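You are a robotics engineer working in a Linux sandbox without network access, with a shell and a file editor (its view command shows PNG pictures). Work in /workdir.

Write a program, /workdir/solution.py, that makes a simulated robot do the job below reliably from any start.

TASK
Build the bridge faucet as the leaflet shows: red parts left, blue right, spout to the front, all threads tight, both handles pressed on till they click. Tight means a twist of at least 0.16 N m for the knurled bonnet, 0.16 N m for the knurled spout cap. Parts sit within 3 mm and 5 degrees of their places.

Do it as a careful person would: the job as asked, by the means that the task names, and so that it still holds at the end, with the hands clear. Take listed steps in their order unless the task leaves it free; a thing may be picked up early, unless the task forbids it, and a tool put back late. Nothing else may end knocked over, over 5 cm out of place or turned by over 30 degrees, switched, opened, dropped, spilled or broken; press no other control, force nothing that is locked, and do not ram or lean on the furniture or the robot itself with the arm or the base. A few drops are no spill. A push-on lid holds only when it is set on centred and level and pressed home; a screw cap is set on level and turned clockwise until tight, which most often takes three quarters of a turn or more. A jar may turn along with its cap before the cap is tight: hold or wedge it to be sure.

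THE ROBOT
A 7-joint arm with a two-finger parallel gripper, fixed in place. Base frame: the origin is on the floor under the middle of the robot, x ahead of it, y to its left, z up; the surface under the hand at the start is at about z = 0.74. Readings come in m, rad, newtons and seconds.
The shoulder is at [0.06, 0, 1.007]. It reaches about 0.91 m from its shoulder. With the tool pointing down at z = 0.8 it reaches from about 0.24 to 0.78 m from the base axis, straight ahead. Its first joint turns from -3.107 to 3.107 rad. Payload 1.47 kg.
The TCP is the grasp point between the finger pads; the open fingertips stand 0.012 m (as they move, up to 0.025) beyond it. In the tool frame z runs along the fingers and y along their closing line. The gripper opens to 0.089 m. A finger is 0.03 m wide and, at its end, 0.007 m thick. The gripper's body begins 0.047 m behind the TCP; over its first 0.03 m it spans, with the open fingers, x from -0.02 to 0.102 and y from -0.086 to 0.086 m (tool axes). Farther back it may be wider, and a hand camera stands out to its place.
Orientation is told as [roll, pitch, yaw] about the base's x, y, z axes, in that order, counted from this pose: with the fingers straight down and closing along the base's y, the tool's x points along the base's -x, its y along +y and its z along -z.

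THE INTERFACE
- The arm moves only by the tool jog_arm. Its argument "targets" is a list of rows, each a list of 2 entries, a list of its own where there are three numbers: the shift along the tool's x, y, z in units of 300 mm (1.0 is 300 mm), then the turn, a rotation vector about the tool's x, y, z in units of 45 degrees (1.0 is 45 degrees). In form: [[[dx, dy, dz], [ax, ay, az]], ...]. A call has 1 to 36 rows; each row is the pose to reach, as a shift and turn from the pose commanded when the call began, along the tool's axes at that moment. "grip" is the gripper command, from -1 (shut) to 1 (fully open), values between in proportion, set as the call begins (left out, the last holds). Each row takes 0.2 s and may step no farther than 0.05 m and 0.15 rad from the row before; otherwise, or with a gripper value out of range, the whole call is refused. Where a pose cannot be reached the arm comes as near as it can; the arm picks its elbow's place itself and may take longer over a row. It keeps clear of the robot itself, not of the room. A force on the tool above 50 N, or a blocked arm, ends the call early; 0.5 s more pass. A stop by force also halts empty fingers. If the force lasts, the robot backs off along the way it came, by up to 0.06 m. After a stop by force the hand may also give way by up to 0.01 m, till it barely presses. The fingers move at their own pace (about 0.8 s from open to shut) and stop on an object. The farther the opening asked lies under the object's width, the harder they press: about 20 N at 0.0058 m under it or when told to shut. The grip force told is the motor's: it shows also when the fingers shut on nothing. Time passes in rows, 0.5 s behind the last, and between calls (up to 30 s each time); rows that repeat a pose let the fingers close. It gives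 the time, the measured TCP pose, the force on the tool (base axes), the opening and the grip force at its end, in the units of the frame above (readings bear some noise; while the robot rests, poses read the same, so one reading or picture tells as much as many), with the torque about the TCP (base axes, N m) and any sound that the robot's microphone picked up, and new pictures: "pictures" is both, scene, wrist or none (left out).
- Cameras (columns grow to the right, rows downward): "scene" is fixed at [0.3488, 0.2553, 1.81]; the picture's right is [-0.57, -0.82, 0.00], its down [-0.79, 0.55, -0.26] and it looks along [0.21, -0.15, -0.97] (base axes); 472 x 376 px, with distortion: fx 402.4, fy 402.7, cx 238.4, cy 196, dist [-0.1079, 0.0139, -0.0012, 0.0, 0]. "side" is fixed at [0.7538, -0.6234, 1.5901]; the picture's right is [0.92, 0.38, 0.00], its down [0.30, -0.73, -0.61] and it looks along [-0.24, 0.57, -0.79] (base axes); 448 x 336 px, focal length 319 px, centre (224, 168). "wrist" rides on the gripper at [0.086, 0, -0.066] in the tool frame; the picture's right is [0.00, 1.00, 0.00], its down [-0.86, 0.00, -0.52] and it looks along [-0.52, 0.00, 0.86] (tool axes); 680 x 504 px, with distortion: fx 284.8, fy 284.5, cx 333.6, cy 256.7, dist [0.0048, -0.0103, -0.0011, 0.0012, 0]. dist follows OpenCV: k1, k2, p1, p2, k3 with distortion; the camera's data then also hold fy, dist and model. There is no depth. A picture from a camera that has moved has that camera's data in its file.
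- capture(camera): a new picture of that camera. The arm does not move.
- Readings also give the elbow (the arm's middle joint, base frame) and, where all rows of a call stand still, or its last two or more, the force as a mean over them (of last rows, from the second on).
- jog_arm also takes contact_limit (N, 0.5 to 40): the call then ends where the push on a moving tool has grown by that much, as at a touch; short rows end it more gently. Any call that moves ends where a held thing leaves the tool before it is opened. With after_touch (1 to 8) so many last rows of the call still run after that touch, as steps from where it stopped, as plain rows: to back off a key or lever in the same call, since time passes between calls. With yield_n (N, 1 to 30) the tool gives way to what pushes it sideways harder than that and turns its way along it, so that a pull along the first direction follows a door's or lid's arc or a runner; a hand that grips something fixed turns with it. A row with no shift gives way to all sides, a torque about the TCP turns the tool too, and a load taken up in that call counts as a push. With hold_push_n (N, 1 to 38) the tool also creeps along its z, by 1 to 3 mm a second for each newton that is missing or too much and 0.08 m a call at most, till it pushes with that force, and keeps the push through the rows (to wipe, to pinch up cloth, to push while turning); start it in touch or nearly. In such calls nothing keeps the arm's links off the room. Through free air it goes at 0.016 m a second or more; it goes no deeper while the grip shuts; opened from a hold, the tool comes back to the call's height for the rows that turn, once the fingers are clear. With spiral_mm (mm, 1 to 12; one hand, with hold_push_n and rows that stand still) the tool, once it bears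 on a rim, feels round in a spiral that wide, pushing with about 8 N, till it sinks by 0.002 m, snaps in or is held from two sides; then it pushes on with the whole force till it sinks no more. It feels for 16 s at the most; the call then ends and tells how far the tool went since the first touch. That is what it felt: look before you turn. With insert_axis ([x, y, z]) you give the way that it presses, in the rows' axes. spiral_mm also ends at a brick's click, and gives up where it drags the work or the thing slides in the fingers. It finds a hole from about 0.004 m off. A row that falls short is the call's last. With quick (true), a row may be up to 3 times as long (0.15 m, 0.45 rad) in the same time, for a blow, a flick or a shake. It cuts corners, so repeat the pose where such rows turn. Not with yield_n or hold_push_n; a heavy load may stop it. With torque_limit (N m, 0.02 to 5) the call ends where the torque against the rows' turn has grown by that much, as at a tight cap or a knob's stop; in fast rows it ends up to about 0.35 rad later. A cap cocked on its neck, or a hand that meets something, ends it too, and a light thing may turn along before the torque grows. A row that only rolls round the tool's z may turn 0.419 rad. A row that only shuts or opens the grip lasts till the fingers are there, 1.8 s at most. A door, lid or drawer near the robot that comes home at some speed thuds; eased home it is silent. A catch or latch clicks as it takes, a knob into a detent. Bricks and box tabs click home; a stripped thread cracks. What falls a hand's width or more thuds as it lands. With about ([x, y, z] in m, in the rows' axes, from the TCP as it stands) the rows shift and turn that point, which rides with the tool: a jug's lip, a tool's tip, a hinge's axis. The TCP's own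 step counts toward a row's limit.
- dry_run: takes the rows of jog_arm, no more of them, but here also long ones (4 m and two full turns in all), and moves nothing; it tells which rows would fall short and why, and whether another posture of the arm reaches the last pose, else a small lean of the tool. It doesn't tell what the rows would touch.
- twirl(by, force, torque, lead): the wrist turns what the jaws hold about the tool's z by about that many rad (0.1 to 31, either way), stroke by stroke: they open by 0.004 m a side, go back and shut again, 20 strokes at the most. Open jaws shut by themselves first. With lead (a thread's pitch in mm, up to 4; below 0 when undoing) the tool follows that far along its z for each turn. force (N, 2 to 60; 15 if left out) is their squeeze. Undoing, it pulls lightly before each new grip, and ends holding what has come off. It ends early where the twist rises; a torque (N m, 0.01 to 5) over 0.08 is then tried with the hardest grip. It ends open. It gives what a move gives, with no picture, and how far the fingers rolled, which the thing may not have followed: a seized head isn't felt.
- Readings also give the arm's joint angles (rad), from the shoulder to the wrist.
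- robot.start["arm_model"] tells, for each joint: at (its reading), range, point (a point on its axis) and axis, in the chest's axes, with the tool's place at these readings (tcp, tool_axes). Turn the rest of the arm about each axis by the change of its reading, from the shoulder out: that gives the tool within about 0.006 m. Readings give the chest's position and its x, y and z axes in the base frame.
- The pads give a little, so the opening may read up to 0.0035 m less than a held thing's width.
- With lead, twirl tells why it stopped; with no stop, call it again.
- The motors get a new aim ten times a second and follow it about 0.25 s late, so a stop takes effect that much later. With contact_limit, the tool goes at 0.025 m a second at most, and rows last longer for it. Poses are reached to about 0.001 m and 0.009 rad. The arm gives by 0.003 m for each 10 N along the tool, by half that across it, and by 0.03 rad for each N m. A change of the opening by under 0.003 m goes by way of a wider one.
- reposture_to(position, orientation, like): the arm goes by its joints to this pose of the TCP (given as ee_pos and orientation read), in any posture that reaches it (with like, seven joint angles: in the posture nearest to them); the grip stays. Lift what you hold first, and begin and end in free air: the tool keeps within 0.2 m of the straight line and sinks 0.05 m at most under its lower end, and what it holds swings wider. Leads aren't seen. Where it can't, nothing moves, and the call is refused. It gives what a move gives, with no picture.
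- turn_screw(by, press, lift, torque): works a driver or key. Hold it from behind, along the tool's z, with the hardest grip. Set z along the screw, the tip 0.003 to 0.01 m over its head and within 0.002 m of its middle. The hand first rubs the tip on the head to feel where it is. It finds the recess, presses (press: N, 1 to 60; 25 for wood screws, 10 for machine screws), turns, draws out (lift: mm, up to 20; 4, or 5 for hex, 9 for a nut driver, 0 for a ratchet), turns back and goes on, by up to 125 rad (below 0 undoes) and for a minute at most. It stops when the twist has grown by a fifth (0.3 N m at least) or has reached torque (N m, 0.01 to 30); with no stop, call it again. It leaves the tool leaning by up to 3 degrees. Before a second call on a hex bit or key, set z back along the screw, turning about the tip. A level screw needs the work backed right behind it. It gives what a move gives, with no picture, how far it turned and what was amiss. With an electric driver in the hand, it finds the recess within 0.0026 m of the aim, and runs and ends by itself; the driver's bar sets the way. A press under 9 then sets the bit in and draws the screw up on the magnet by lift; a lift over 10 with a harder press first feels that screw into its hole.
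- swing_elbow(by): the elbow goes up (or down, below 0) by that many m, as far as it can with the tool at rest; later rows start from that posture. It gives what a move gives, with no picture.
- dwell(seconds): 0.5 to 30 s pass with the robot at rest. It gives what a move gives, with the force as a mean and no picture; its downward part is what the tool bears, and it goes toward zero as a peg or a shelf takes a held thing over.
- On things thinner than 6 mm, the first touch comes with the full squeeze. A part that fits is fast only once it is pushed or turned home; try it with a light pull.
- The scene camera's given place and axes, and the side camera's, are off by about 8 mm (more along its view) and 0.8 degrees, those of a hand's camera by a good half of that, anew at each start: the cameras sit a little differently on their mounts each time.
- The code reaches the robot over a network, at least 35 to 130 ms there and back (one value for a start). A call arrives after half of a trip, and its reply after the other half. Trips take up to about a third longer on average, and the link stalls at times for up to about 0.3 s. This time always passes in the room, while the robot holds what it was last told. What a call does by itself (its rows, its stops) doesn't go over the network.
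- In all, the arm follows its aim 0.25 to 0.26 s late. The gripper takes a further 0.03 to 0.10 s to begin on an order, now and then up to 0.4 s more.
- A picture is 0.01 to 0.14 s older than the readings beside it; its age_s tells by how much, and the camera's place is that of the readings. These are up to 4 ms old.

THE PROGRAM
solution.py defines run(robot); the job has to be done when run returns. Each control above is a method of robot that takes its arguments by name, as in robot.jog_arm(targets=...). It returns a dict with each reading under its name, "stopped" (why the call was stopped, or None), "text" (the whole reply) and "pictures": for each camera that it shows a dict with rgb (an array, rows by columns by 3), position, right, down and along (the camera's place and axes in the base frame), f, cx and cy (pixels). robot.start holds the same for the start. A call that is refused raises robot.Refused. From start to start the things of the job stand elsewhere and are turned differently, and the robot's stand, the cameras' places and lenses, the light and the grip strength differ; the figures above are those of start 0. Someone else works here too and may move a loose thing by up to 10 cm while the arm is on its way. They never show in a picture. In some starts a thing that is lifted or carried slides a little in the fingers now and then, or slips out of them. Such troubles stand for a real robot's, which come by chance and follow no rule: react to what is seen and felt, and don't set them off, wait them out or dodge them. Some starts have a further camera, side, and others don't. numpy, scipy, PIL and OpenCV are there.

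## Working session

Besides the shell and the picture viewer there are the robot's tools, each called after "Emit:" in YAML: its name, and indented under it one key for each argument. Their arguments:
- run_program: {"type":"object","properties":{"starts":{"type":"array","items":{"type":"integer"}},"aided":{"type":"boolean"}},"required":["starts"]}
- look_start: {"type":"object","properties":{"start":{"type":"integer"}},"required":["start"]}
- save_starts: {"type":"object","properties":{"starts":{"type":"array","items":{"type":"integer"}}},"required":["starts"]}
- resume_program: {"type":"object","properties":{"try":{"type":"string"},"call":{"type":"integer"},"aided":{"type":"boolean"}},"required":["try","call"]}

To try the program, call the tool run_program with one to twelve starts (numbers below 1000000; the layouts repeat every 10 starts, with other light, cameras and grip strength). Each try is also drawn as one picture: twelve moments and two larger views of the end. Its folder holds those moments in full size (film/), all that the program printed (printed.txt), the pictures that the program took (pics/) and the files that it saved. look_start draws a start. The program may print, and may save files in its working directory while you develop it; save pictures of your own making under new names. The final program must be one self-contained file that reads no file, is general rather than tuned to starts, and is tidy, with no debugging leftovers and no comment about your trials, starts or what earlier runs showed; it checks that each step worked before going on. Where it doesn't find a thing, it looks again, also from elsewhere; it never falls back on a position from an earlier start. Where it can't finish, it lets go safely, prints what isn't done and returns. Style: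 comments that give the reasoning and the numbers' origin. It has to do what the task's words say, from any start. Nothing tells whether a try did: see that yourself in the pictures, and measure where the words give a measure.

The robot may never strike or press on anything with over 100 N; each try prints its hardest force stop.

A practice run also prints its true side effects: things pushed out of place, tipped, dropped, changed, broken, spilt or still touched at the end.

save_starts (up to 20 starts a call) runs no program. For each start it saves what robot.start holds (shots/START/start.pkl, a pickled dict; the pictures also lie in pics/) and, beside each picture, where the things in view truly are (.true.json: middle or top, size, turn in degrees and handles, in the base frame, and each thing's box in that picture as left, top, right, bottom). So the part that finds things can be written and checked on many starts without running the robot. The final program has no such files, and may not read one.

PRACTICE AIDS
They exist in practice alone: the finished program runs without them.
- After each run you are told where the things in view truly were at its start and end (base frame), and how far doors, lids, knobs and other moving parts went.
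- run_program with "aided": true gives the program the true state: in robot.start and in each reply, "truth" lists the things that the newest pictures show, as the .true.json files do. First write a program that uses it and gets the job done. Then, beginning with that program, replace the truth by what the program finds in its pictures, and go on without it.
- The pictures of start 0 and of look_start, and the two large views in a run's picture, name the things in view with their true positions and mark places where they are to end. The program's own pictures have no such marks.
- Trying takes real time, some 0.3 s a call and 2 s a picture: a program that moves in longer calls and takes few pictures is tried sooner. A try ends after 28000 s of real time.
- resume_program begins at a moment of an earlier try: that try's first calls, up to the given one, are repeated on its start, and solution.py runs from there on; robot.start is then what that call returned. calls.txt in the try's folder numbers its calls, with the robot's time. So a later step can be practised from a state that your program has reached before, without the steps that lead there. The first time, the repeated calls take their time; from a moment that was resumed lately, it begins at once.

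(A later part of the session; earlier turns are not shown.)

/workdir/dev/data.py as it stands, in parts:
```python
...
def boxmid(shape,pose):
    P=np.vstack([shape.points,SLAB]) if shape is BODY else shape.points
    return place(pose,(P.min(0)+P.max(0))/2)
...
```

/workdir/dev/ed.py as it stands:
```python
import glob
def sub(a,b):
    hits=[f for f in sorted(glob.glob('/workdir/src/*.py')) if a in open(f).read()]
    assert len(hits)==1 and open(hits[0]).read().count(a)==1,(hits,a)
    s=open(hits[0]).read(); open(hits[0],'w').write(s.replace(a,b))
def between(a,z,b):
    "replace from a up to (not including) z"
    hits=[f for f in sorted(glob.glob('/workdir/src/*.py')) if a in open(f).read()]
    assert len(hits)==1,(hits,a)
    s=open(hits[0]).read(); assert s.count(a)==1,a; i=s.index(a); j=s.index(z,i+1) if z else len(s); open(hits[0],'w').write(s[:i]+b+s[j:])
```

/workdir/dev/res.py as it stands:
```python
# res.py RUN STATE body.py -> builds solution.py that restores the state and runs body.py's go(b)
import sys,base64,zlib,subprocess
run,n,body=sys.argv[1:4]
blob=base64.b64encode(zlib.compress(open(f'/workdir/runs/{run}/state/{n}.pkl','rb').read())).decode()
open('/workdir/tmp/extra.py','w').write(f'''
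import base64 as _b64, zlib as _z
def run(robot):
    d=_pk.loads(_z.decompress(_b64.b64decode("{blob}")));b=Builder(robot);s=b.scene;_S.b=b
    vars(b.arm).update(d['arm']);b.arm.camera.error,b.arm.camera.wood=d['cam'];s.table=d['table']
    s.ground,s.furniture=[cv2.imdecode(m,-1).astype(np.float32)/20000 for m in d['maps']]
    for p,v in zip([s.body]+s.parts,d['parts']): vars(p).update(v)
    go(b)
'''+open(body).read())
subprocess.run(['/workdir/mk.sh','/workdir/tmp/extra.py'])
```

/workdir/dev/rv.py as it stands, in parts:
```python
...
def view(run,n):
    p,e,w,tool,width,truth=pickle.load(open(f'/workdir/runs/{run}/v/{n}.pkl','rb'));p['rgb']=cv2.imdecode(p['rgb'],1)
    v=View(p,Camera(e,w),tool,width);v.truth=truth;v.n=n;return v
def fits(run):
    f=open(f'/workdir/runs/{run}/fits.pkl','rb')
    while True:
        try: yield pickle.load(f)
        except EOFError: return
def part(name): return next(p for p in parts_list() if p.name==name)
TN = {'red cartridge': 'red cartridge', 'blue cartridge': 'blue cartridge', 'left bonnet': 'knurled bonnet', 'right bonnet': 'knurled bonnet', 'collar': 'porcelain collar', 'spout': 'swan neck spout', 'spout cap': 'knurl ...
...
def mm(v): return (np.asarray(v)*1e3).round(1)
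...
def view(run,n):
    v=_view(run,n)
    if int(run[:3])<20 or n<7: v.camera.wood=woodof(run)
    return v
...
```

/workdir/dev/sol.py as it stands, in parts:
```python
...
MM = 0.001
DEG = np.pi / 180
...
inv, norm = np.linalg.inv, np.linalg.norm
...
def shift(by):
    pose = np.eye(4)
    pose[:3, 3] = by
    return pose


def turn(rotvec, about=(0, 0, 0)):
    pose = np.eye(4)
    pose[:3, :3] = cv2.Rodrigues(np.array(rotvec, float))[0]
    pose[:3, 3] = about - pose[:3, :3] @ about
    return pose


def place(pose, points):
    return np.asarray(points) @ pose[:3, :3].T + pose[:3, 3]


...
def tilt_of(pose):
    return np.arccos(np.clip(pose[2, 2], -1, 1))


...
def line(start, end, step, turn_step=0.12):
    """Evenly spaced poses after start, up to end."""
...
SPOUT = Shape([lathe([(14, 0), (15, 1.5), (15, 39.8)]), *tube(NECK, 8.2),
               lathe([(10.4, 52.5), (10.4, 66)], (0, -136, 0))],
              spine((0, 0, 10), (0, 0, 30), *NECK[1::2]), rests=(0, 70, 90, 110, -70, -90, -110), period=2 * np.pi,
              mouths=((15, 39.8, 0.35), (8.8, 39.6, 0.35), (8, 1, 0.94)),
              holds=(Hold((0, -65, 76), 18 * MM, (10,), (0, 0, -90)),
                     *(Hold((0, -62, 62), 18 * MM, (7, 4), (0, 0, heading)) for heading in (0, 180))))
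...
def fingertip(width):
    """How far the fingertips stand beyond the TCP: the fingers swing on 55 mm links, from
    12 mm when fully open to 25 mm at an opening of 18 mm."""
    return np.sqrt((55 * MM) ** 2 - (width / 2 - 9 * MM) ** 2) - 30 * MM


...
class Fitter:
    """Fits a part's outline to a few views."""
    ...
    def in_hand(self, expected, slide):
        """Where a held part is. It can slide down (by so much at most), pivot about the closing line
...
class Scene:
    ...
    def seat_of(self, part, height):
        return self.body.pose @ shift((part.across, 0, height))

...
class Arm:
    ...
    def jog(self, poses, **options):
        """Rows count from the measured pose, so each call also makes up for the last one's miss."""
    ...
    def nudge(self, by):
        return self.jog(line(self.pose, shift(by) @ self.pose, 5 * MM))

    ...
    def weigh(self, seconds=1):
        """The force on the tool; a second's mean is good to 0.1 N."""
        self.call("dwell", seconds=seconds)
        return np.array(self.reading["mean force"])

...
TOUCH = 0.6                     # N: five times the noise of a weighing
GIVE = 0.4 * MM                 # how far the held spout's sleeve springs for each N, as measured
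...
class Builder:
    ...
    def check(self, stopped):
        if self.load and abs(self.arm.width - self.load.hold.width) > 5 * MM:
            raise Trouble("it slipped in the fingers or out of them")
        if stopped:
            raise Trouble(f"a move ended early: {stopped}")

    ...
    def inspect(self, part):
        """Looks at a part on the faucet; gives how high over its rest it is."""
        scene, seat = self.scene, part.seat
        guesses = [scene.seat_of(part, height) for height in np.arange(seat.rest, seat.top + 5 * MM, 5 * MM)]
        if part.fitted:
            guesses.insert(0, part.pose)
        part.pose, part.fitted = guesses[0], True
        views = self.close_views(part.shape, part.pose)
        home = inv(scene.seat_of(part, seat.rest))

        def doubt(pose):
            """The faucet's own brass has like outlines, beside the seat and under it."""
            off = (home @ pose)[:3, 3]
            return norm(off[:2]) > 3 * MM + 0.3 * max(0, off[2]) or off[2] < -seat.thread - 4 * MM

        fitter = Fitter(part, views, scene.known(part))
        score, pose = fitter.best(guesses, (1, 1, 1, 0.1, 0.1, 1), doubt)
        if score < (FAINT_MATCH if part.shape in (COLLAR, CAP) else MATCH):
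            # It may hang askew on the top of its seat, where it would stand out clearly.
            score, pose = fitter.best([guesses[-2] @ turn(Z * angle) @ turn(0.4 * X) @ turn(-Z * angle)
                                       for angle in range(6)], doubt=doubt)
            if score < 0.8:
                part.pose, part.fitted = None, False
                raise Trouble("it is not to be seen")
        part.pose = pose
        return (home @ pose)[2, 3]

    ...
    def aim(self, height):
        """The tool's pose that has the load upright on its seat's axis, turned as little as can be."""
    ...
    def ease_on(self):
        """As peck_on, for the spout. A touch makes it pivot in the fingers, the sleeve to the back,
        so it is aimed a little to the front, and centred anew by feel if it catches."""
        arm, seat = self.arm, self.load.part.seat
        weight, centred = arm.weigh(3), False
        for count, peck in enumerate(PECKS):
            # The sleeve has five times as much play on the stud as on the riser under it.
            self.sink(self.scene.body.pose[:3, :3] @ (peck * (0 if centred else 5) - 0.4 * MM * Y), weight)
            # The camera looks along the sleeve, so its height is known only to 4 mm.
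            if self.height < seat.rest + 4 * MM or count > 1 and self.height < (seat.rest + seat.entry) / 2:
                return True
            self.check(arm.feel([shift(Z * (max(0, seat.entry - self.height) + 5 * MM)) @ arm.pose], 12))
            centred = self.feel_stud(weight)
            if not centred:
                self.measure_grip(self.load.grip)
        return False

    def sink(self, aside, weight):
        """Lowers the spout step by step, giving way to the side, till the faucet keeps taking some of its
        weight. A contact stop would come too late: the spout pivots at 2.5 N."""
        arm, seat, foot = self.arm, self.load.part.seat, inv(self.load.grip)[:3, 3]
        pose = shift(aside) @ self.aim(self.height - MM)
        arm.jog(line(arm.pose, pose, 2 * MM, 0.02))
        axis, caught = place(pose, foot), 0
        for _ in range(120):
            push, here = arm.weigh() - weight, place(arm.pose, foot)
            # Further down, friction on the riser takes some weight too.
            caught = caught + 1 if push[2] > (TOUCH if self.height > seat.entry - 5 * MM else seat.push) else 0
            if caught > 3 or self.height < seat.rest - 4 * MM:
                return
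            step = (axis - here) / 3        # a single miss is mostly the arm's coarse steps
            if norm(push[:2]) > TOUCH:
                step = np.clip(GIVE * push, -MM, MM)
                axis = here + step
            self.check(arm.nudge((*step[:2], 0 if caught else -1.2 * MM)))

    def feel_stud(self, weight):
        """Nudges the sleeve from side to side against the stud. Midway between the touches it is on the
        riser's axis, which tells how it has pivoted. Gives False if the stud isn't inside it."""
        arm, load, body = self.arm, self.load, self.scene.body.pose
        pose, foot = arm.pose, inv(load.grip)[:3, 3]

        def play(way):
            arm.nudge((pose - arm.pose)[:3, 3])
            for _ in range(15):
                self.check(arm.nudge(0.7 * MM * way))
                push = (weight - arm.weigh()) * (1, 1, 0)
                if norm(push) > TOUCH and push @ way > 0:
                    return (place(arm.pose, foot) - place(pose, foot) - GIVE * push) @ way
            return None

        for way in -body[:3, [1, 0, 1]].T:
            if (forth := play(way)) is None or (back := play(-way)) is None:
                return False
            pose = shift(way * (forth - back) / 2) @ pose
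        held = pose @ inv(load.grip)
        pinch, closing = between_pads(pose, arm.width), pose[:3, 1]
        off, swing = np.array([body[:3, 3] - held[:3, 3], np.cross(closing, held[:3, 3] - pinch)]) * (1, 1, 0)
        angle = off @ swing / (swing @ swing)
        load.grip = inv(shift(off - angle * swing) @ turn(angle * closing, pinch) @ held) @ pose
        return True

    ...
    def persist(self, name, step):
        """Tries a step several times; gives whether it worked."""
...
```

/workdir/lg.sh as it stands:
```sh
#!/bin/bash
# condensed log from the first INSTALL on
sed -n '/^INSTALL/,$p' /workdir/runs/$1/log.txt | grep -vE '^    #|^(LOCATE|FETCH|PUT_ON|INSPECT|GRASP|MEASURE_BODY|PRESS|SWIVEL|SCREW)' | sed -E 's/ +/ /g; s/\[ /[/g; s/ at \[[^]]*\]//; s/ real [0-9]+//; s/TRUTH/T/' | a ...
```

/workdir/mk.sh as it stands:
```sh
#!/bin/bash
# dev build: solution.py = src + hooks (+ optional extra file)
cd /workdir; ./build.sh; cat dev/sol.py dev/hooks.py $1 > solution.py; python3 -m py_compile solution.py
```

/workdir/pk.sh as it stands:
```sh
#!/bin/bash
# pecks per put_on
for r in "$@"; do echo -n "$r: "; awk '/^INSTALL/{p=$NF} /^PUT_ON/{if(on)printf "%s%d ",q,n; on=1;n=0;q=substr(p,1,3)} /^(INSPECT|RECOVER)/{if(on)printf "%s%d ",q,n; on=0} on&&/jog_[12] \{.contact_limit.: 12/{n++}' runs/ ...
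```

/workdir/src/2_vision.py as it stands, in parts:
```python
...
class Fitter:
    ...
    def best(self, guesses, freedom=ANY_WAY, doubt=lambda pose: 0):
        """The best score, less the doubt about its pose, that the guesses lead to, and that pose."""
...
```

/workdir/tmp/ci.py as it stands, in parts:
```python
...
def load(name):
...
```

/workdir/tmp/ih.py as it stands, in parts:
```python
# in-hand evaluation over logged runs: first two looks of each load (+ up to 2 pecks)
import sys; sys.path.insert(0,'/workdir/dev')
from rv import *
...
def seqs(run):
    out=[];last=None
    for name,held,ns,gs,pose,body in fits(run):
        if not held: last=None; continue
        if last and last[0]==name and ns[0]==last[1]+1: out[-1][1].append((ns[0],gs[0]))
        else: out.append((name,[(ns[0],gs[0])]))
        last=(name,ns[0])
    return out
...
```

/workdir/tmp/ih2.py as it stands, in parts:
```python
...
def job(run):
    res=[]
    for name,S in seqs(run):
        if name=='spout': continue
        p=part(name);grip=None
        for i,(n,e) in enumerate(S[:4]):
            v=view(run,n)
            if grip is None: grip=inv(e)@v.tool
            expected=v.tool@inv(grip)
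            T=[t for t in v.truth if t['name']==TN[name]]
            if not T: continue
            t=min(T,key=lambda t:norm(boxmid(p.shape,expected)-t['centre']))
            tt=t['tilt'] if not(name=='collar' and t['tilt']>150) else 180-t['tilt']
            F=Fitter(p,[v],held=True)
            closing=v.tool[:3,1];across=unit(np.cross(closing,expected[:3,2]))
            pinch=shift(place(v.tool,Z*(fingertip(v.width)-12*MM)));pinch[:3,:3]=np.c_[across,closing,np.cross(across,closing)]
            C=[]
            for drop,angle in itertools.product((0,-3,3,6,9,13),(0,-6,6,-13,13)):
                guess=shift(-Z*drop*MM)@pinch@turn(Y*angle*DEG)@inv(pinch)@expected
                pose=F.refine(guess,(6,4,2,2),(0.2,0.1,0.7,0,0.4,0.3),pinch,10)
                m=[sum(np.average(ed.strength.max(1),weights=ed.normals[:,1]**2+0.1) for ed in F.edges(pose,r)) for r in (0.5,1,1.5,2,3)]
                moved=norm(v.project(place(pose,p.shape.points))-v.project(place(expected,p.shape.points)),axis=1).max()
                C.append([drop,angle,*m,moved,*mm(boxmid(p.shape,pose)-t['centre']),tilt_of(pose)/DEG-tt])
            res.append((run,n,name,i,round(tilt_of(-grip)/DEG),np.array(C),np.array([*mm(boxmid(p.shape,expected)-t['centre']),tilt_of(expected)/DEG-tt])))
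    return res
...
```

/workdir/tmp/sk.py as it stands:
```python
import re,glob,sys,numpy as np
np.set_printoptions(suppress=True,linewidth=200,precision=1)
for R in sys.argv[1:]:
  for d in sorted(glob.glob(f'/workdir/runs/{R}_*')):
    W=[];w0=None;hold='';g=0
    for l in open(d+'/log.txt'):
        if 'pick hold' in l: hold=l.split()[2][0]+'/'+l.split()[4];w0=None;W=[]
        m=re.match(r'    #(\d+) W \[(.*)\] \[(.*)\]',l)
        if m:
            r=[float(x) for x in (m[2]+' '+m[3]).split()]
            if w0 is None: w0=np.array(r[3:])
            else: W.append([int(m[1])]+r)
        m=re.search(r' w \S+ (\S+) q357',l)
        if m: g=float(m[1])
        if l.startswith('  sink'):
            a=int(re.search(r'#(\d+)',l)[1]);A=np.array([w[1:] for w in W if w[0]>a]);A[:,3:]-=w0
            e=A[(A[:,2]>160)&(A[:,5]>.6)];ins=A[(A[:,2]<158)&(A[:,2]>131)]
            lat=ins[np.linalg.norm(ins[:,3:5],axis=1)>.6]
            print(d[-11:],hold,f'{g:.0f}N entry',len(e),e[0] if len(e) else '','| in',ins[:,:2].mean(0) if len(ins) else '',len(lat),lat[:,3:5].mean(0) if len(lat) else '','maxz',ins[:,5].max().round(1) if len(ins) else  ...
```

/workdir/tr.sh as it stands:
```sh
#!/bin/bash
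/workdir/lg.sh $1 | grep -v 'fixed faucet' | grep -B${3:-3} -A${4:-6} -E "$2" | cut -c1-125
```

```bash
cd /workdir && for r in 028_start78 028_start79 025_start47 028_start77 028_start73; do echo $r; grep -E "fixed (faucet|collar|spout v)|loose spout v|held.*dyaw" runs/$r/log.txt | grep -B2 -A3 -m1 "loose spout" | tail -1 >/dev/null;  sed -n '/^INSTALL.*collar/,/^INSTALL.*cap/p' runs/$r/log.txt | grep -E "fixed (collar|spout v)|loose spout v|held.*dyaw" | head -6 | sed -E 's/ +/ /g; s/\[ /[/g; s/ at \[[^]]*\]//'; grep "fixed faucet" runs/$r/log.txt | sed -n 5p | sed -E 's/ +/ /g; s/\[ /[/g'; done; cat tmp/sp.py
```

```text
028_start78
 fixed collar v[67, 68, 69] 0.73 tilt 1.5 TRUTH d[-0.7 -0.7 0.7] tilt 0 seat [-0.6 -0.1 113.2]
 loose spout v[70, 71, 72] 1.10 tilt 2.2 TRUTH d[-0.9 0.1 -1.4] tilt 2 dyaw 0.2
 held v74 0.00 tilt 1.7 TRUTH d[-0.8 0.5 -1. ] tilt 2 dyaw -0.1 moved [0.7 -0.1 -0.5] 0.5
 held v75 0.00 tilt 0.3 TRUTH d[-1.1 0.4 -1.7] tilt 1 dyaw 0.2 moved [0.1 -0.1 0. ] 0.1 seat [-0.7 -0.8 204.8] spin 0.3
 held v76 0.00 tilt 3.9 TRUTH d[-1. 0.2 -0.9] tilt 6 dyaw -0.1 moved [5.6 -0.4 -5.1] 4.3 seat [-0.8 -9.5 175.8] spin 0.0
 fixed spout v[77, 78, 79] -0.80 tilt 1.9 TRUTH d[-3.8 23.7 22.7] tilt 40 dyaw -8.9 seat [7.9 -4.1 136.8] spin -7.8
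 fixed faucet body v[54, 55, 56, 57] 0.97 at [483.8 67.5 -0.5] tilt 0.0 TRUTH d[-1.3 0.2 -1. ] tilt 0 dyaw -0.1
028_start79
 fixed collar v[67, 68, 69] 0.75 tilt 0.6 TRUTH d[0.8 -1.1 0.7] tilt 0 seat [-0.2 0.7 112.8]
 loose spout v[70, 71, 72] 1.12 tilt 1.9 TRUTH d[0.7 -1.7 -1.4] tilt 2 dyaw -0.5
 held v74 0.00 tilt 2.0 TRUTH d[0.8 -1.6 -1.8] tilt 3 dyaw 0.0 moved [0.6 0.5 -0.5] 0.4
 held v75 0.00 tilt 0.3 TRUTH d[0.9 -0.4 -1.6] tilt 1 dyaw -0.5 moved [0.3 0.3 -0.3] 0.2 seat [0.3 -0.5 203.4] spin 0.1
 fixed spout v[76, 77, 78] 0.87 tilt 1.5 TRUTH d[0.9 -1.1 -1.9] tilt 2 dyaw -0.1 seat [-0.5 0.4 126.5] spin 0.4
 fixed faucet body v[54, 55, 56, 57] 0.96 at [515.8 -154.4 -0. ] tilt 0.0 TRUTH d[1.1 -0.5 -0.5] tilt 0 dyaw 0.4
025_start47
 fixed collar v[80, 81, 82] 0.87 tilt 0.6 TRUTH d[2.3 0.1 0.3] tilt 0 seat [0.5 0.3 112.8]
 loose spout v[83, 84, 85] 1.11 tilt 2.1 TRUTH d[1.8 -0.6 -1.5] tilt 2 dyaw 0.1
 held v87 0.00 tilt 7.5 TRUTH d[0.7 0.8 -0.1] tilt 10 dyaw 0.1 moved [7.1 -0. -6.2] 5.2
 held v88 0.00 tilt 1.3 TRUTH d[2. -1. 0.] tilt 3 dyaw -0.5 moved [1.6 -0.4 -1.3] 1.2 seat [-0. 3.1 205.7] spin 0.5
 fixed spout v[89, 90, 91] 0.84 tilt 1.9 TRUTH d[1.5 0.2 -1.9] tilt 2 dyaw -0.0 seat [0. 0.4 128.5] spin -0.1
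 fixed faucet body v[51, 52, 53, 54] 0.95 at [603.5 -5.2 -0.5] tilt 0.0 TRUTH d[1.8 0.3 -1. ] tilt 0 dyaw 0.1
028_start77
 fixed collar v[68, 69, 70] 0.75 tilt 0.2 TRUTH d[0.6 -0.9 -0. ] tilt 0 seat [-0.5 0.4 112.6]
 loose spout v[71, 72, 73] 1.10 tilt 2.1 TRUTH d[0.5 -1.4 -1.8] tilt 2 dyaw -0.1
 held v75 0.00 tilt 3.1 TRUTH d[-0.2 -0.8 -2.1] tilt 2 dyaw 0.5 moved [0.6 -0.4 -0.5] 0.4
 held v76 0.00 tilt 0.4 TRUTH d[1. -1.2 -1.5] tilt 1 dyaw 0.1 moved [0.4 0.2 -0.4] 0.3 seat [-0.3 0.7 203.2] spin 0.1
 fixed spout v[77, 78, 79] 0.87 tilt 1.7 TRUTH d[0. -0.4 -2.5] tilt 2 dyaw -0.1 seat [-0.1 0.4 126.8] spin -1.1
 fixed spout v[80, 81, 82] 0.84 tilt 1.9 TRUTH d[0.2 -0.6 -2.6] tilt 2 dyaw 0.3 seat [-0.3 0.5 126.8] spin 0.3
 fixed faucet body v[55, 56, 57, 58] 0.95 at [602. -6. -0.6] tilt 0.0 TRUTH d[0.3 -0.4 -1.1] tilt 0 dyaw 0.0
028_start73
 fixed collar v[69, 70, 71] 0.70 tilt 0.3 TRUTH d[-1.2 -0.3 0.8] tilt 0 seat [-0.2 -0.7 112.8]
 loose spout v[72, 73, 74] 1.12 tilt 1.9 TRUTH d[-1.2 0.2 -1. ] tilt 2 dyaw 0.1
 held v76 0.00 tilt 2.2 TRUTH d[-0.8 0.3 -0.7] tilt 2 dyaw 0.8 moved [0.7 0.2 -0.8] 0.5
 held v77 0.00 tilt 0.5 TRUTH d[-1.2 -0.6 -1. ] tilt 0 dyaw 0.5 moved [-1.1 -0.1 0.6] -0.8 seat [0.7 -1.1 205.1] spin 0.2
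 fixed spout v[78, 79, 80] 0.89 tilt 1.7 TRUTH d[-1.2 0.2 -1.8] tilt 2 dyaw -0.0 seat [0.5 0.4 126.8] spin -0.3
 fixed faucet body v[56, 57, 58, 59] 0.92 at [632.5 3.6 -0. ] tilt 0.0 TRUTH d[-1.8 0.1 -0.5] tilt 0 dyaw 0.3
import sys; sys.path.insert(0,'dev')
from rv import *
run=sys.argv[1];want=list(map(int,sys.argv[2].split(',')));T=[];p=part('spout')
for name,held,ns,g,pose,bp in fits(run):
    if held and ns[0] in want:
        v=view(run,ns[0]);f=Fitter(p,[v],held=True);q=f.refine(pose,(8,6,4,3,3,2,2,2));t=[t for t in v.truth if 'swan' in t['name']][0]
        r=lambda P:(rotvec_of(inv(bp)@P)/DEG).round(1)
        print(ns,'est',r(pose),mm((inv(bp)@pose)[:3,3]),f'{f.score(pose):.2f}','free',r(q),mm((inv(bp)@q)[:3,3]),f'{f.score(q):.2f}','tool',r(v.tool@inv(SPOUT.holds[0].grip())),'w',v.width,t['tilt'],t['foot_top_z'])
        k=2;im=cv2.resize(v.rgb,None,fx=k,fy=k,interpolation=cv2.INTER_CUBIC)
        for P,c in((pose,(0,255,0)),(q,(255,0,255))):
            for u in (v.project(outline(SPOUT,P,v)[0])+.5)*k-.5: cv2.circle(im,tuple((u*16).astype(int).tolist()),16,c,-1,cv2.LINE_AA,4)
        T.append(im[:,450:900] if len(sys.argv)<4 else cv2.resize(im,None,fx=.55,fy=.55,interpolation=cv2.INTER_AREA))
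cv2.imwrite('tmp/m.png',np.hstack(T)[...,::-1])
```

```bash
cd /workdir && cat > tmp/e.py <<'E'
import sys; sys.path.insert(0,'/workdir/dev')
from ed import *
between('    def sink(self, aside, weight):','    def feel_stud(','''    def sink(self, aside, weight):
        """Lowers the spout step by step, giving way to the side, till the faucet keeps taking some of its
        weight. A contact stop would come too late: the spout pivots at 2.5 N."""
        arm, seat, foot = self.arm, self.load.part.seat, inv(self.load.grip)[:3, 3]
        pose = shift(aside) @ self.aim(self.height - MM)
        arm.jog(line(arm.pose, pose, 2 * MM, 0.02))
        axis, touches = place(pose, foot), 0
        for _ in range(120):
            push, here = arm.weigh() - weight, place(arm.pose, foot)
            # Further down, friction on the riser takes some weight too.
            caught = push[2] > (TOUCH if self.height > seat.entry - 5 * MM else seat.push)
            touches += caught
            step = (axis - here) / 3        # a single miss is mostly the arm's coarse steps
            if norm(push[:2]) > TOUCH:
                step = np.clip(GIVE * push, -MM, MM)
                axis = here + step
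            # If it has given way by three times its play, it has pivoted so far that it would jam.
            if touches > 3 or self.height < seat.rest - 4 * MM or norm((axis - place(pose, foot))[:2]) > 2.5 * MM:
                return
            self.check(arm.nudge((*step[:2], 0 if caught else -1.2 * MM)))

''')
sub("shift(Z * (max(0, seat.entry - self.height) + 5 * MM))","shift(Z * max(4 * MM, seat.entry - self.height))")
between('            score, pose = fitter.best([guesses[-2]','            if score < 0.8:','''            askew = itertools.product({seat.entry, seat.top}, (0.4, 0.75), range(6))
            score, pose = fitter.best([scene.seat_of(part, height) @ turn(tilt * turn(Z * way)[:3, 0])
                                       for height, tilt, way in askew], doubt=doubt)
''')
E
python3 tmp/e.py; ./mk.sh; ./tr.sh 028_start70 "keeps catching" 20 8 | cut -c1-150; ./tr.sh 028_start74 "missed it" 4 8;  ./pk.sh 028
```

```text
INSTALL #684 red handle
 loose red handle v[98, 99, 100] 0.96 tilt 0.0 T d[-0.6 0.2 -0. ] tilt 0 dyaw 0.3
 pick hold 0/16 slant 0 grip [-0. 0. 30.9] tooltilt 0 then None
4; held v102 0.00 tilt 0.2 T d[-0.4 0.3 0.6] tilt 0 dyaw 0.3 moved [-0. 0. -0.2] 0.0
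 held v103 0.00 tilt 0.4 T d[2.4 3.1 4.6] tilt 1 dyaw -0.7 moved [0.1 0. -2.3] 0.2 seat [2.5 1.3 195.6] spin 0.3
11; held v104 0.00 tilt 0.2 T d[1.1 2.4 3.6] tilt 11 dyaw -0.2 moved [-0. 0. 0.2] -0.0 seat [-1.2 0.7 171.7] spin -0.3
3; held v105 0.00 tilt 0.2 T d[1.7 2.6 3.7] tilt 11 dyaw -0.0 moved [-0. -0. -0.] -0.0 seat [0.2 -0.9 169.7] spin -0.1
 held v106 0.00 tilt 0.0 T d[1.9 1.9 3.4] tilt 11 dyaw -0.8 moved [-0. -0. 0.1] -0.0 seat [-1.4 -0.2 170.4] spin 0.2
 held v107 0.00 tilt 0.2 T d[2.4 2.4 3.5] tilt 11 dyaw -0.8 moved [-0. 0. 0.1] -0.0 seat [-0.7 -0. 169.6] spin 0.1
 held v108 0.00 tilt 0.4 T d[1.5 2.1 3.6] tilt 11 dyaw -0.6 moved [-0. -0. -0.1] -0.0 seat [0.5 0.2 165.7] spin 0.4
 held v109 0.00 tilt 0.3 T d[2.2 2. 3.9] tilt 10 dyaw -0.7 moved [-0. 0. 0.1] -0.0 seat [0.6 0.6 167.9] spin 0.3
 held v110 0.00 tilt 0.1 T d[1.6 2.2 3.5] tilt 11 dyaw -0.2 moved [-0. 0. 0.1] -0.0 seat [-0.4 0.7 168.5] spin -0.2
 held v111 0.00 tilt 0.2 T d[2.3 2.6 3.3] tilt 10 dyaw -0.7 moved [-0. 0. 0.1] -0.0 seat [-1. -0.8 169.3] spin 0.3
 held v112 0.00 tilt 0.3 T d[1.9 2.1 3.6] tilt 11 dyaw -0.2 moved [-0. -0. 0.] -0.0 seat [0.8 0.7 168.6] spin -0.3
 held v113 0.00 tilt 0.3 T d[1.5 2.6 4. ] tilt 10 dyaw 0.0 moved [-0. 0. 0.2] -0.0 seat [-0.6 -0.2 169.1] spin -0.0
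 held v114 0.00 tilt 0.5 T d[1.8 2.7 3.6] tilt 10 dyaw 0.1 moved [-0. -0. -0.1] -0.0 seat [0.8 -0.2 168.6] spin -0.0
 held v115 0.00 tilt 0.2 T d[2.2 2.5 3. ] tilt 10 dyaw -0.7 moved [-0. -0. 0.1] -0.0 seat [0.9 0.2 166.1] spin 0.2
 held v116 0.00 tilt 0.2 T d[2.1 2.7 3.9] tilt 10 dyaw -0.8 moved [-0. -0. 0.] -0.0 seat [1.2 0.3 167.9] spin 0.2
 held v117 0.00 tilt 0.4 T d[1.9 2.6 3.1] tilt 11 dyaw -0.2 moved [-0. -0. 0.1] -0.0 seat [-0.2 0.1 169.2] spin -0.3
 held v118 0.00 tilt 0.3 T d[1.7 2.7 3.3] tilt 11 dyaw -0.3 moved [-0. -0. 0.1] -0.0 seat [0.6 1. 169.3] spin 0.6
TROUBLE it keeps catching on the way to its seat
RECOVER #784
LAY_DOWN #785
INSTALL #802 red handle
 loose red handle v[123, 124, 125] 0.95 tilt 0.0 T d[-0.9 0.1 -0. ] tilt 0 dyaw -0.3
 pick hold 0/16 slant 0 grip [-0. 0. 30.9] tooltilt 0 then None
2; held v127 0.00 tilt 0.5 T d[-0.8 0.6 0.1] tilt 1 dyaw -0.4 moved [0. 0. 0.2] 0.0
 held v128 0.00 tilt 0.4 T d[-0.8 0.9 0.2] tilt 1 dyaw -0.3 moved [-0. 0. -0.3] 0.1 seat [1.8 0.5 193.3] spin -0.2
4; fixed red handle v[129, 130, 131] 0.95 tilt 0.4 T d[-1.2 -0.1 0.2] tilt 0 dyaw -0.1 seat [0.1 -0. 153.2] spin -0.1
 fixed right bonnet v[60, 61, 62] 0.81 tilt 0.3 T d[-0.3 -1.6 -0.2] tilt 0 seat [-0.6 -0.6 106.5]
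INSTALL #378 collar
 loose collar v[63, 64, 65] 1.16 tilt 0.0 T d[0. -1.6 0.3] tilt 0
 pick hold 0/16 slant 0 grip [-0. 0. 27.3] tooltilt 0 then None
5;TROUBLE the fingers missed it
RECOVER #394
INSTALL #409 collar
 loose collar v[71, 72, 73] -0.08 tilt 0.0 T d[65.1 -33.6 0.3] tilt 0
 loose collar v[71, 73, 72] 1.19 tilt 0.0 T d[-0.1 -1.9 0.3] tilt 0
 loose collar v[72, 71] 0.42 tilt 34.6 T d[187.4 -253.6 17.9] tilt 0
 loose collar v[73, 72, 71] 0.10 tilt 0.0 T d[178.7 -159.9 22.3] tilt 0
 loose collar v[72, 73, 71] 0.27 tilt 44.8 T d[196.2 -24.4 28.4] tilt 0
 loose collar v[73, 71] 0.66 tilt 87.8 T d[442.4 39.3 11.6] tilt 0
028: awk: fatal: cannot open file `runs/028/log.txt' for reading: No such file or directory
```

```bash
cd /workdir && sed -e 's/for drop,angle in itertools.product((0,-3,3,6,9,13),(0,-6,6,-13,13)):/for drop,angle,ac in itertools.product((0,-3,3,6,9,13),(0,-6,6,-13,13),(0,-4,4)):/' -e 's/@pinch@turn(Y\*angle\*DEG)/@pinch@shift(X*ac*MM)@turn(Y*angle*DEG)/' -e 's/tilt_of(pose)\/DEG-tt\])$/tilt_of(pose)\/DEG-tt,ac])/' -e 's/for r in (0.5,1,1.5,2,3)/for r in (0.5,1,2)/' -e 's/ih2.pkl/ih4.pkl/' tmp/ih2.py > tmp/ih4.py; time python3 tmp/ih4.py
cat > tmp/ih5.py <<'E'
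import pickle,numpy as np,itertools
R=pickle.load(open('/workdir/tmp/ih4.pkl','rb'))
R=[r for r in R if not(r[0]=='027_start62' and r[1]<60)]
def cost(e): return np.sqrt(e[0]**2+e[1]**2+(e[2]/1.5)**2+(e[3]/2)**2)
def pick(r,k,dd,da,dc,thr):
    C=r[5];C=C if r[3]<2 else C[C[:,0]<7];c=C[(C[:,2+k]*(1-abs(C[:,0])*dd-abs(C[:,1])*da-abs(C[:,10])*dc)).argmax()]
    return c[6:10] if c[5]>thr else r[6]
for lab,Q in (('carry',[r for r in R if r[3]<2]),('peck',[r for r in R if r[3]>=2])):
    base=np.array([cost(r[6]) for r in Q]);print(lab,len(Q),'no fit',(base>3).sum(),np.maximum(base-2.5,0).sum().round(1))
    out=[]
    for a in itertools.product(range(3),(0.005,.015),(.005,.01,.02,.03),(.005,.01,.02,.03,1),(3,)):
        c=np.array([cost(pick(r,*a)) for r in Q]);out.append((np.maximum(c-2.5,0).sum().round(1),(c>3).sum(),(c>base+.8).sum(),*a))
    for o in sorted(out)[:8]+[o for o in out if o[3:]==(2,.015,.03,1,3)]: print(*o)
    for r in Q:
        if cost(r[6])>3.5 or cost(pick(r,*sorted(out)[0][3:]))>3.5: print(*r[:5],r[6].round(1),pick(r,*sorted(out)[0][3:]).round(1))
E
python3 tmp/ih5.py
```

```text
carry 914 no fit 19 42.2
17.0 10 6 2 0.015 0.03 1 3
17.5 12 14 2 0.005 0.03 1 3
17.7 11 8 1 0.015 0.03 1 3
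19.3 14 14 0 0.015 0.03 1 3
19.7 15 19 2 0.005 0.02 1 3
20.1 12 14 1 0.005 0.03 1 3
22.0 11 9 2 0.015 0.03 0.03 3
23.0 14 18 2 0.005 0.03 0.03 3
17.0 10 6 2 0.015 0.03 1 3
019_start22 122 red handle 0 10 [ 0.6  0.1  6.3 -0.5] [ 0.6  0.1 -0.3 -0.5]
019_start22 123 red handle 1 10 [ 0.8 -0.1  5.9 -1. ] [ 0.9 -0.1 -0.9 -1. ]
019_start27 24 blue cartridge 0 0 [ 0.1 -0.5  8.9  4.7] [ 0.1 -0.5  8.9  4.7]
019_start27 25 blue cartridge 1 0 [ 0.8 -1.7 10.6 -4.7] [-1.  -1.5  1.4  0.5]
019_start30 129 blue handle 1 0 [ 3.2  4.   2.7 -0.6] [ 3.2  4.   5.2 -0.7]
025_start38 84 spout cap 1 90 [-2.   0.8  0.6 -8.9] [-2.   0.8  0.6 -8.9]
025_start45 15 red cartridge 0 0 [-0.7 -0.4  9.8  0.4] [-0.5 -0.5  0.6  0.3]
025_start45 16 red cartridge 1 0 [-2.3 -0.3  9.8 -0.5] [-2.1 -0.4 -3.2 -0.2]
027_start65 15 red cartridge 0 0 [ 0.5 -0.5 11.7  0.1] [ 0.5 -0.5 -1.2  0.1]
027_start68 16 red cartridge 1 0 [-0.9 -0.9  5.5  0.8] [-1.1 -0.9 -0.3  0.3]
028_start70 103 red handle 1 0 [ 2.4  3.1  2.3 -0.8] [ 2.4  3.1  4.6 -0.6]
peck 81 no fit 16 44.9
40.9 17 3 2 0.015 0.02 1 3
43.5 17 4 2 0.005 0.02 1 3
43.5 22 15 0 0.015 0.02 0.03 3
45.2 20 9 1 0.005 0.02 1 3
45.5 17 3 2 0.015 0.03 1 3
45.7 19 8 1 0.015 0.02 1 3
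46.2 21 10 0 0.015 0.02 1 3
46.4 21 10 0 0.005 0.02 1 3
45.5 17 3 2 0.015 0.03 1 3
019_start25 102 spout cap 2 0 [ 0.1  1.2  3.5 -4.9] [ 0.1  1.2 -1.8 -4.9]
019_start27 26 blue cartridge 2 0 [ 0.4 -1.3 11.1  5.5] [-1.5 -1.2 11.1  0.7]
019_start27 27 blue cartridge 3 0 [ 1.5 -0.5 11.3 11.6] [-2.4 -0.2 10.9  1.3]
019_start30 130 blue handle 2 0 [ 2.4  3.1  1.6 -9.6] [ 2.4  3.1  4.4 -9.6]
019_start30 131 blue handle 3 0 [2.2 2.7 0.7 7.1] [2.2 2.7 3.4 7.2]
025_start38 85 spout cap 2 90 [-1.7  1.7 -0.3 -8.8] [-1.7  1.7 -0.3 -8.8]
025_start45 40 left bonnet 3 70 [ 0.  -2.6 -1.7  6. ] [ 0.  -2.6  1.5  6. ]
025_start45 112 red handle 2 0 [ 2.6 -0.1  0.7 -6.7] [ 3.5 -0.1  1.5 -0.6]
025_start45 113 red handle 3 0 [ 1.7 -0.9  1.2 -7.1] [ 1.7 -0.9  1.2 -7.1]
026_start56 122 red handle 2 10 [-3.4 -0.5  2.9  0.2] [-3.2 -0.5 -1.6  0.6]
026_start56 123 red handle 3 10 [-2.3 -0.5  2.3 -8.6] [-2.2 -0.5 -1.8 -8.3]
027_start66 88 collar 2 0 [ -0.6   0.7  -0.4 -10.9] [-1.6  0.6 -3.1 -4.7]
027_start68 38 blue cartridge 2 90 [-2.  -2.2  0.9 -0.6] [-1.9 -2.3  4.  -0.6]
028_start70 104 red handle 2 0 [  1.1   2.4   1.5 -10.8] [2.6 3.5 4.7 2. ]
028_start70 105 red handle 3 0 [  1.6   2.6   1.4 -10.6] [3.1 3.7 4.6 1.8]
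real	5m53.785s
user	11m28.361s
sys	0m1.028s
```

```bash
cd /workdir; ls runs/028_start78/state; cat > tmp/go.py <<'E'
def go(b):
    p=b.scene.parts[5]
    print(b.persist('spout',partial(b.swivel,p)))
E
python3 dev/res.py 028_start78 639 tmp/go.py
```

```text
107.pkl
221.pkl
24.pkl
343.pkl
381.pkl
639.pkl
652.pkl
673.pkl
685.pkl
69.pkl
706.pkl
717.pkl
738.pkl
749.pkl
770.pkl
780.pkl
801.pkl
812.pkl
834.pkl
846.pkl
868.pkl
```

Emit:
resume_program:
  try: "028_start78"
  call: 639
  aided: true

```text
start 78: the program ran to its end; ended at 1803 s after 563 calls; force stops 0; side effects: none; picture: runs/029_start78/film.png
truly, at the start (base frame, m): faucet body on its granite slab middle [0.482, 0.045, 0.829], turned -8.0 degrees; red cartridge middle [0.681, -0.263, 0.791], turned -89.0 degrees; blue cartridge middle [0.717, 0.267, 0.791], turned -86.0 degrees; porcelain collar middle [0.817, 0.311, 0.747], turned -52.0 degrees; swan neck spout middle [0.497, -0.32, 0.815], turned 1.0 degrees; knurled bonnet middle [0.457, 0.313, 0.771], turned 34.0 degrees; hot handle middle [0.709, 0.331, 0.769], turned -133.0 degrees; knurled bonnet middle [0.538, -0.081, 0.757], turned -96.0 degrees; cold handle middle [0.604, -0.38, 0.769], turned -89.0 degrees; knurled spout cap middle [0.496, 0.474, 0.752], turned 74.0 degrees
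truly, at the end (base frame, m): faucet body on its granite slab middle [0.482, 0.046, 0.829], turned -8.0 degrees; red cartridge middle [0.386, 0.081, 0.874], turned -59.0 degrees; blue cartridge middle [0.584, 0.054, 0.874], turned -101.0 degrees; porcelain collar middle [0.484, 0.068, 0.859], turned -22.0 degrees; swan neck spout middle [0.475, 0.001, 0.928], turned -8.0 degrees; knurled bonnet middle [0.584, 0.053, 0.864], turned 15.0 degrees; hot handle middle [0.709, 0.331, 0.769], turned -133.0 degrees; knurled bonnet middle [0.386, 0.081, 0.864], turned -70.0 degrees; cold handle middle [0.604, -0.38, 0.769], turned -89.0 degrees; knurled spout cap middle [0.496, 0.474, 0.752], turned 74.0 degrees
True
```

```bash
cd /workdir && ./lg.sh 029_start78 | cut -c1-160; python3 tmp/sk.py 029 | sed -E 's/ +/ /g'
```

```text
INSTALL #0 spout
SURVEY #0
 loose spout v[1, 2, 3, 4, 5, 6] 0.13 tilt 108.6 T d[-31.7 -7.4 -87.2] tilt 40 dyaw 131.9
 fixed spout v[7, 8, 9] -0.80 tilt 0.2 T d[-1.9 19.1 20.8] tilt 40 dyaw -6.2 seat [5.6 -7.6 135.1] spin -5.1
 fixed spout v[7, 8, 9] 1.08 tilt 39.7 T d[-1.1 1.6 -1.2] tilt 40 dyaw 0.4 seat [0.5 -0.7 169.1] spin 1.7
 fixed spout v[10, 11, 12] 1.08 tilt 39.6 T d[-1.1 1.4 -1. ] tilt 40 dyaw 0.5 seat [0.4 -0.9 169.1] spin 1.9
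 pick hold 0/16 slant 10 grip [-0. -62.4 90.8] tooltilt 30 then None
1; held v13 0.00 tilt 39.3 T d[-1.3 1.1 -0.4] tilt 40 dyaw -0.6 moved [-0.3 0.3 -0.1] -0.2 seat [0.4 -1.2 234.3] spin 1.6
 held v14 0.00 tilt 0.6 T d[-0.7 0.5 -0.8] tilt 2 dyaw -0.5 moved [0.3 0.1 -0. ] 0.2 seat [1.2 1.8 206. ] spin -0.5
 sink #40-80 aside [-0. -0.4] foot [0.2 -2.7 162.9] push [-0.1 -1.4 1.5]
 feel_stud 31 False h 165.9 moved [0. 0. 0.] [0. -0. 0.]
 held v15 0.00 tilt 4.3 T d[-0.4 1.1 1.9] tilt 7 dyaw 0.1 moved [4.2 -0.1 -8.7] 4.3 seat [0.3 -7. 175.1] spin 0.1
 sink #113-137 aside [-0. -0.4] foot [0. -2.1 164. ] push [1.1 -2.3 2.7]
 feel_stud 100 True h 166.3 moved [-0.3 7.7 7.3] [6.1 0. 0. ]
 sink #238-290 aside [-0. -0.4] foot [0.1 -2.9 147.6] push [-0. -2.6 5.4]
 feel_stud 84 True h 165.9 moved [0.3 4.8 4.3] [3.7 0. 0. ]
 sink #375-425 aside [-0. -0.4] foot [0.2 -0.6 144.7] push [0.3 0.8 3.3]
 fixed spout v[16, 17, 18] 0.98 tilt 3.7 T d[-1. -0.1 -1.6] tilt 4 dyaw 0.0 seat [-0.2 0.2 146. ] spin 0.1
 pick hold 0/16 slant 0 grip [-0. -65. 91.] tooltilt 4 then None
4; held v19 0.00 tilt 4.5 T d[-0.4 -0.5 -1.8] tilt 4 dyaw 0.4 moved [0.6 -0.3 -0.4] 0.4 seat [0.7 0.9 224.7] spin 0.5
 held v20 0.00 tilt 0.2 T d[-0.6 0.5 -1.7] tilt 0 dyaw -0.4 moved [0. 0.2 -0. ] 0.0 seat [1.2 0.3 204.6] spin -0.3
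 sink #449-553 aside [-0. -0.4] foot [0.1 -1.9 125. ] push [0.2 2.7 2.3]
 fixed spout v[21, 22, 23] 0.93 tilt 2.1 T d[-0.6 -0.1 -2. ] tilt 2 dyaw -0.3 seat [0.2 0.7 127.7] spin -0.2
029_start78 0/10 21N entry 4 [ 0.2 -0.9 164.5 0.8 -2.3 2.8] | in 0 maxz end 162.9
029_start78 0/10 21N entry 3 [ -0.2 -0.3 165.8 0.2 -0.7 0.8] | in 0 maxz end 164.0
029_start78 0/10 21N entry 2 [ -0. -0.6 165.7 0.1 -1.3 1.7] | in [ 0.2 -2. ] 4 [ 0.1 -0.7] maxz 5.4 end 147.6
029_start78 0/10 21N entry 0 | in [ 0.1 -0.5] 8 [0.4 0.1] maxz 5.6 end 144.7
029_start78 0/0 21N entry 0 | in [-0.1 -0.5] 1 [ 0.5 -0.9] maxz 0.4 end 125.0
```

```bash
cd /workdir && cat > tmp/pv.py <<'E'
import sys; sys.path.insert(0,'/workdir/dev'); sys.path.insert(0,'/workdir/tmp')
from ih import *
import sol
def job(run):
    res=[]
    for name,S in seqs(run):
        if name!='spout': continue
        p=part(name);grip=None
        for i,(n,e) in enumerate(S[:3]):
            v=view(run,n)
            if grip is None: grip=inv(e)@v.tool
            exp=v.tool@inv(grip)
            T=[t for t in v.truth if t['name']==TN[name]]
            if not T or T[0]['tilt']>20: continue
            t=T[0];ext=(t['foot_top_z'][1]-t['foot_top_z'][0])*1e3
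            A=np.arange(0,25,.05);tt=A[abs(126*np.cos(A*DEG)+162*np.sin(A*DEG)+.2-ext).argmin()]
            if abs(tt-tilt_of(exp)/DEG)<1.3: continue
            o=[]
            for off in (12,6,2,-2,-6):
                sol.between_pads=lambda tool,w:place(tool,Z*(fingertip(w)-off*MM))
                F=Fitter(p,[v],held=True);pose=F.in_hand(exp,.01)
                o.append(f'{tilt_of(pose)/DEG-tt:5.1f}/{mm(boxmid(SPOUT,pose)-t["centre"])[2]:4.1f}/{F.score(pose):.2f}')
            res.append(f'{run} {n} {i} s{round(tilt_of(-grip)/DEG)} exp {tilt_of(exp)/DEG:.1f} true {tt:.1f} | '+' '.join(o))
    return res
if __name__=='__main__':
    runs=[d.split('/')[-1] for r in (17,18,19,24,25,26,27,28,29,30) for d in sorted(glob.glob(f'/workdir/runs/{r:03d}_*')) if os.path.exists(d+'/fits.pkl')]
    for r in Pool(2).map(job,runs,1):
        for x in r: print(x)
E
python3 tmp/pv.py
```

```text
019_start20 87 1 s0 exp 0.2 true 7.0 |  -2.4/-0.1/0.75   0.6/-0.0/0.92   0.9/-0.0/0.74   1.3/-3.1/0.82   1.3/ 6.2/0.14
019_start20 88 2 s0 exp 4.7 true 2.5 |  -1.8/-0.2/1.19  -2.3/-0.2/1.04  -2.3/-0.3/1.03   0.8/-0.4/1.13   1.2/-3.2/1.05
019_start24 134 1 s40 exp 4.2 true 1.7 |  -1.6/-1.9/0.74  -1.7/-1.8/0.72  -1.7/-1.8/0.70  -1.7/-1.8/0.70   2.4/-3.4/0.67
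019_start24 135 2 s40 exp 4.0 true 1.4 |  -1.1/-1.6/0.65  -1.1/-1.5/0.65  -1.0/-1.4/0.63  -1.0/-1.3/0.62  -1.2/-2.9/0.59
019_start24 244 1 s30 exp 3.7 true 1.4 |  -1.0/-1.9/0.72  -0.9/-1.9/0.73  -0.8/-1.9/0.74  -0.8/-1.9/0.74  -0.8/-1.9/0.74
019_start24 245 2 s30 exp 3.8 true 1.4 |  -0.9/-1.7/0.69  -0.8/-1.6/0.68  -0.8/-1.6/0.66  -1.1/-3.1/0.75  -1.1/-3.1/0.77
019_start24 292 1 s40 exp 4.1 true 2.1 |  -1.8/-2.4/0.53  -1.9/-2.3/0.55  -1.9/-2.2/0.55  -1.9/-2.2/0.55  -1.9/-2.1/0.55
019_start24 293 2 s40 exp 8.1 true 2.5 |  -2.3/-0.8/0.47   1.7/-1.9/0.51   1.6/-1.9/0.53   1.5/-1.8/0.55   1.5/-1.7/0.55
019_start25 79 0 s0 exp 1.7 true 3.2 |  -0.4/-1.9/1.28   2.1/-1.9/1.40   2.4/-2.0/1.41   2.8/-2.1/1.38   5.7/-2.7/1.33
019_start25 81 2 s0 exp 3.2 true 1.4 |   0.7/-1.5/0.91   0.7/-1.6/0.89   2.2/-1.7/1.27   2.6/-1.8/1.49   3.0/-2.0/1.24
019_start29 74 0 s0 exp 1.6 true 3.2 |  -0.6/-2.3/0.92   5.6/-2.2/1.09   5.9/-2.4/1.01  -1.0/-5.0/0.87  -1.0/-5.1/0.85
024_start28 75 1 s0 exp 0.5 true 2.5 |  -1.6/-1.1/0.87  -1.5/-1.2/0.85  -1.5/-1.2/0.82  -1.6/-1.3/0.67   1.4/-1.3/0.88
025_start45 81 1 s0 exp 3.3 true 5.1 |  -0.3/ 0.0/0.95  -0.1/-0.1/0.82   0.1/-3.0/0.65   4.5/-3.2/0.82   4.8/-6.1/0.67
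025_start47 87 0 s0 exp 2.2 true 10.2 |  -2.8/-0.1/0.95   0.6/-0.1/1.00   0.9/-0.1/0.98   1.0/-3.2/0.71   0.3/-6.1/0.51
025_start47 88 1 s0 exp 5.2 true 3.2 |  -0.2/ 0.3/1.04   4.0/ 0.1/0.92   4.6/-2.9/1.06   4.6/-3.0/0.76  -0.0/-5.7/0.63
026_start54 84 1 s0 exp 0.3 true 4.7 |  -0.7/-0.7/1.02  -0.4/-0.8/1.15   2.8/-0.8/1.00   3.0/-3.8/1.12  -0.6/-3.8/0.65
026_start57 117 1 s70 exp 5.5 true 4.0 |   1.8/-2.2/1.08   1.7/-2.1/1.11   1.7/-2.1/1.12   1.7/-2.0/1.14   1.7/-2.0/1.15
027_start60 130 1 s80 exp 3.4 true 1.4 |  -0.7/-2.6/0.62  -0.7/-2.6/0.61   1.7/-2.5/0.64   1.7/-2.5/0.64   1.7/-2.6/0.64
027_start64 115 0 s0 exp 1.7 true 5.5 |  -3.9/27.8/-0.06  -3.9/27.8/-0.06  -3.8/27.8/-0.06  -3.9/27.8/-0.06  -3.8/27.8/-0.06
027_start68 113 0 s0 exp 1.7 true 3.6 |  -0.5/ 4.2/1.13  -0.6/ 4.2/1.07  -1.0/ 1.3/1.13  -1.0/ 1.3/1.11  -1.1/ 1.2/1.08
028_start78 76 2 s0 exp 0.9 true 6.6 |  -3.0/-0.9/0.63  -2.9/-1.1/0.63   0.7/-1.1/0.85   0.8/-4.0/0.81   0.6/-4.2/0.67
029_start78 15 2 s10 exp 0.1 true 7.4 |  -3.2/ 1.8/0.85   0.4/-0.8/0.85   0.4/-0.9/1.00   0.4/-1.0/0.99   0.3/-1.0/0.57
```

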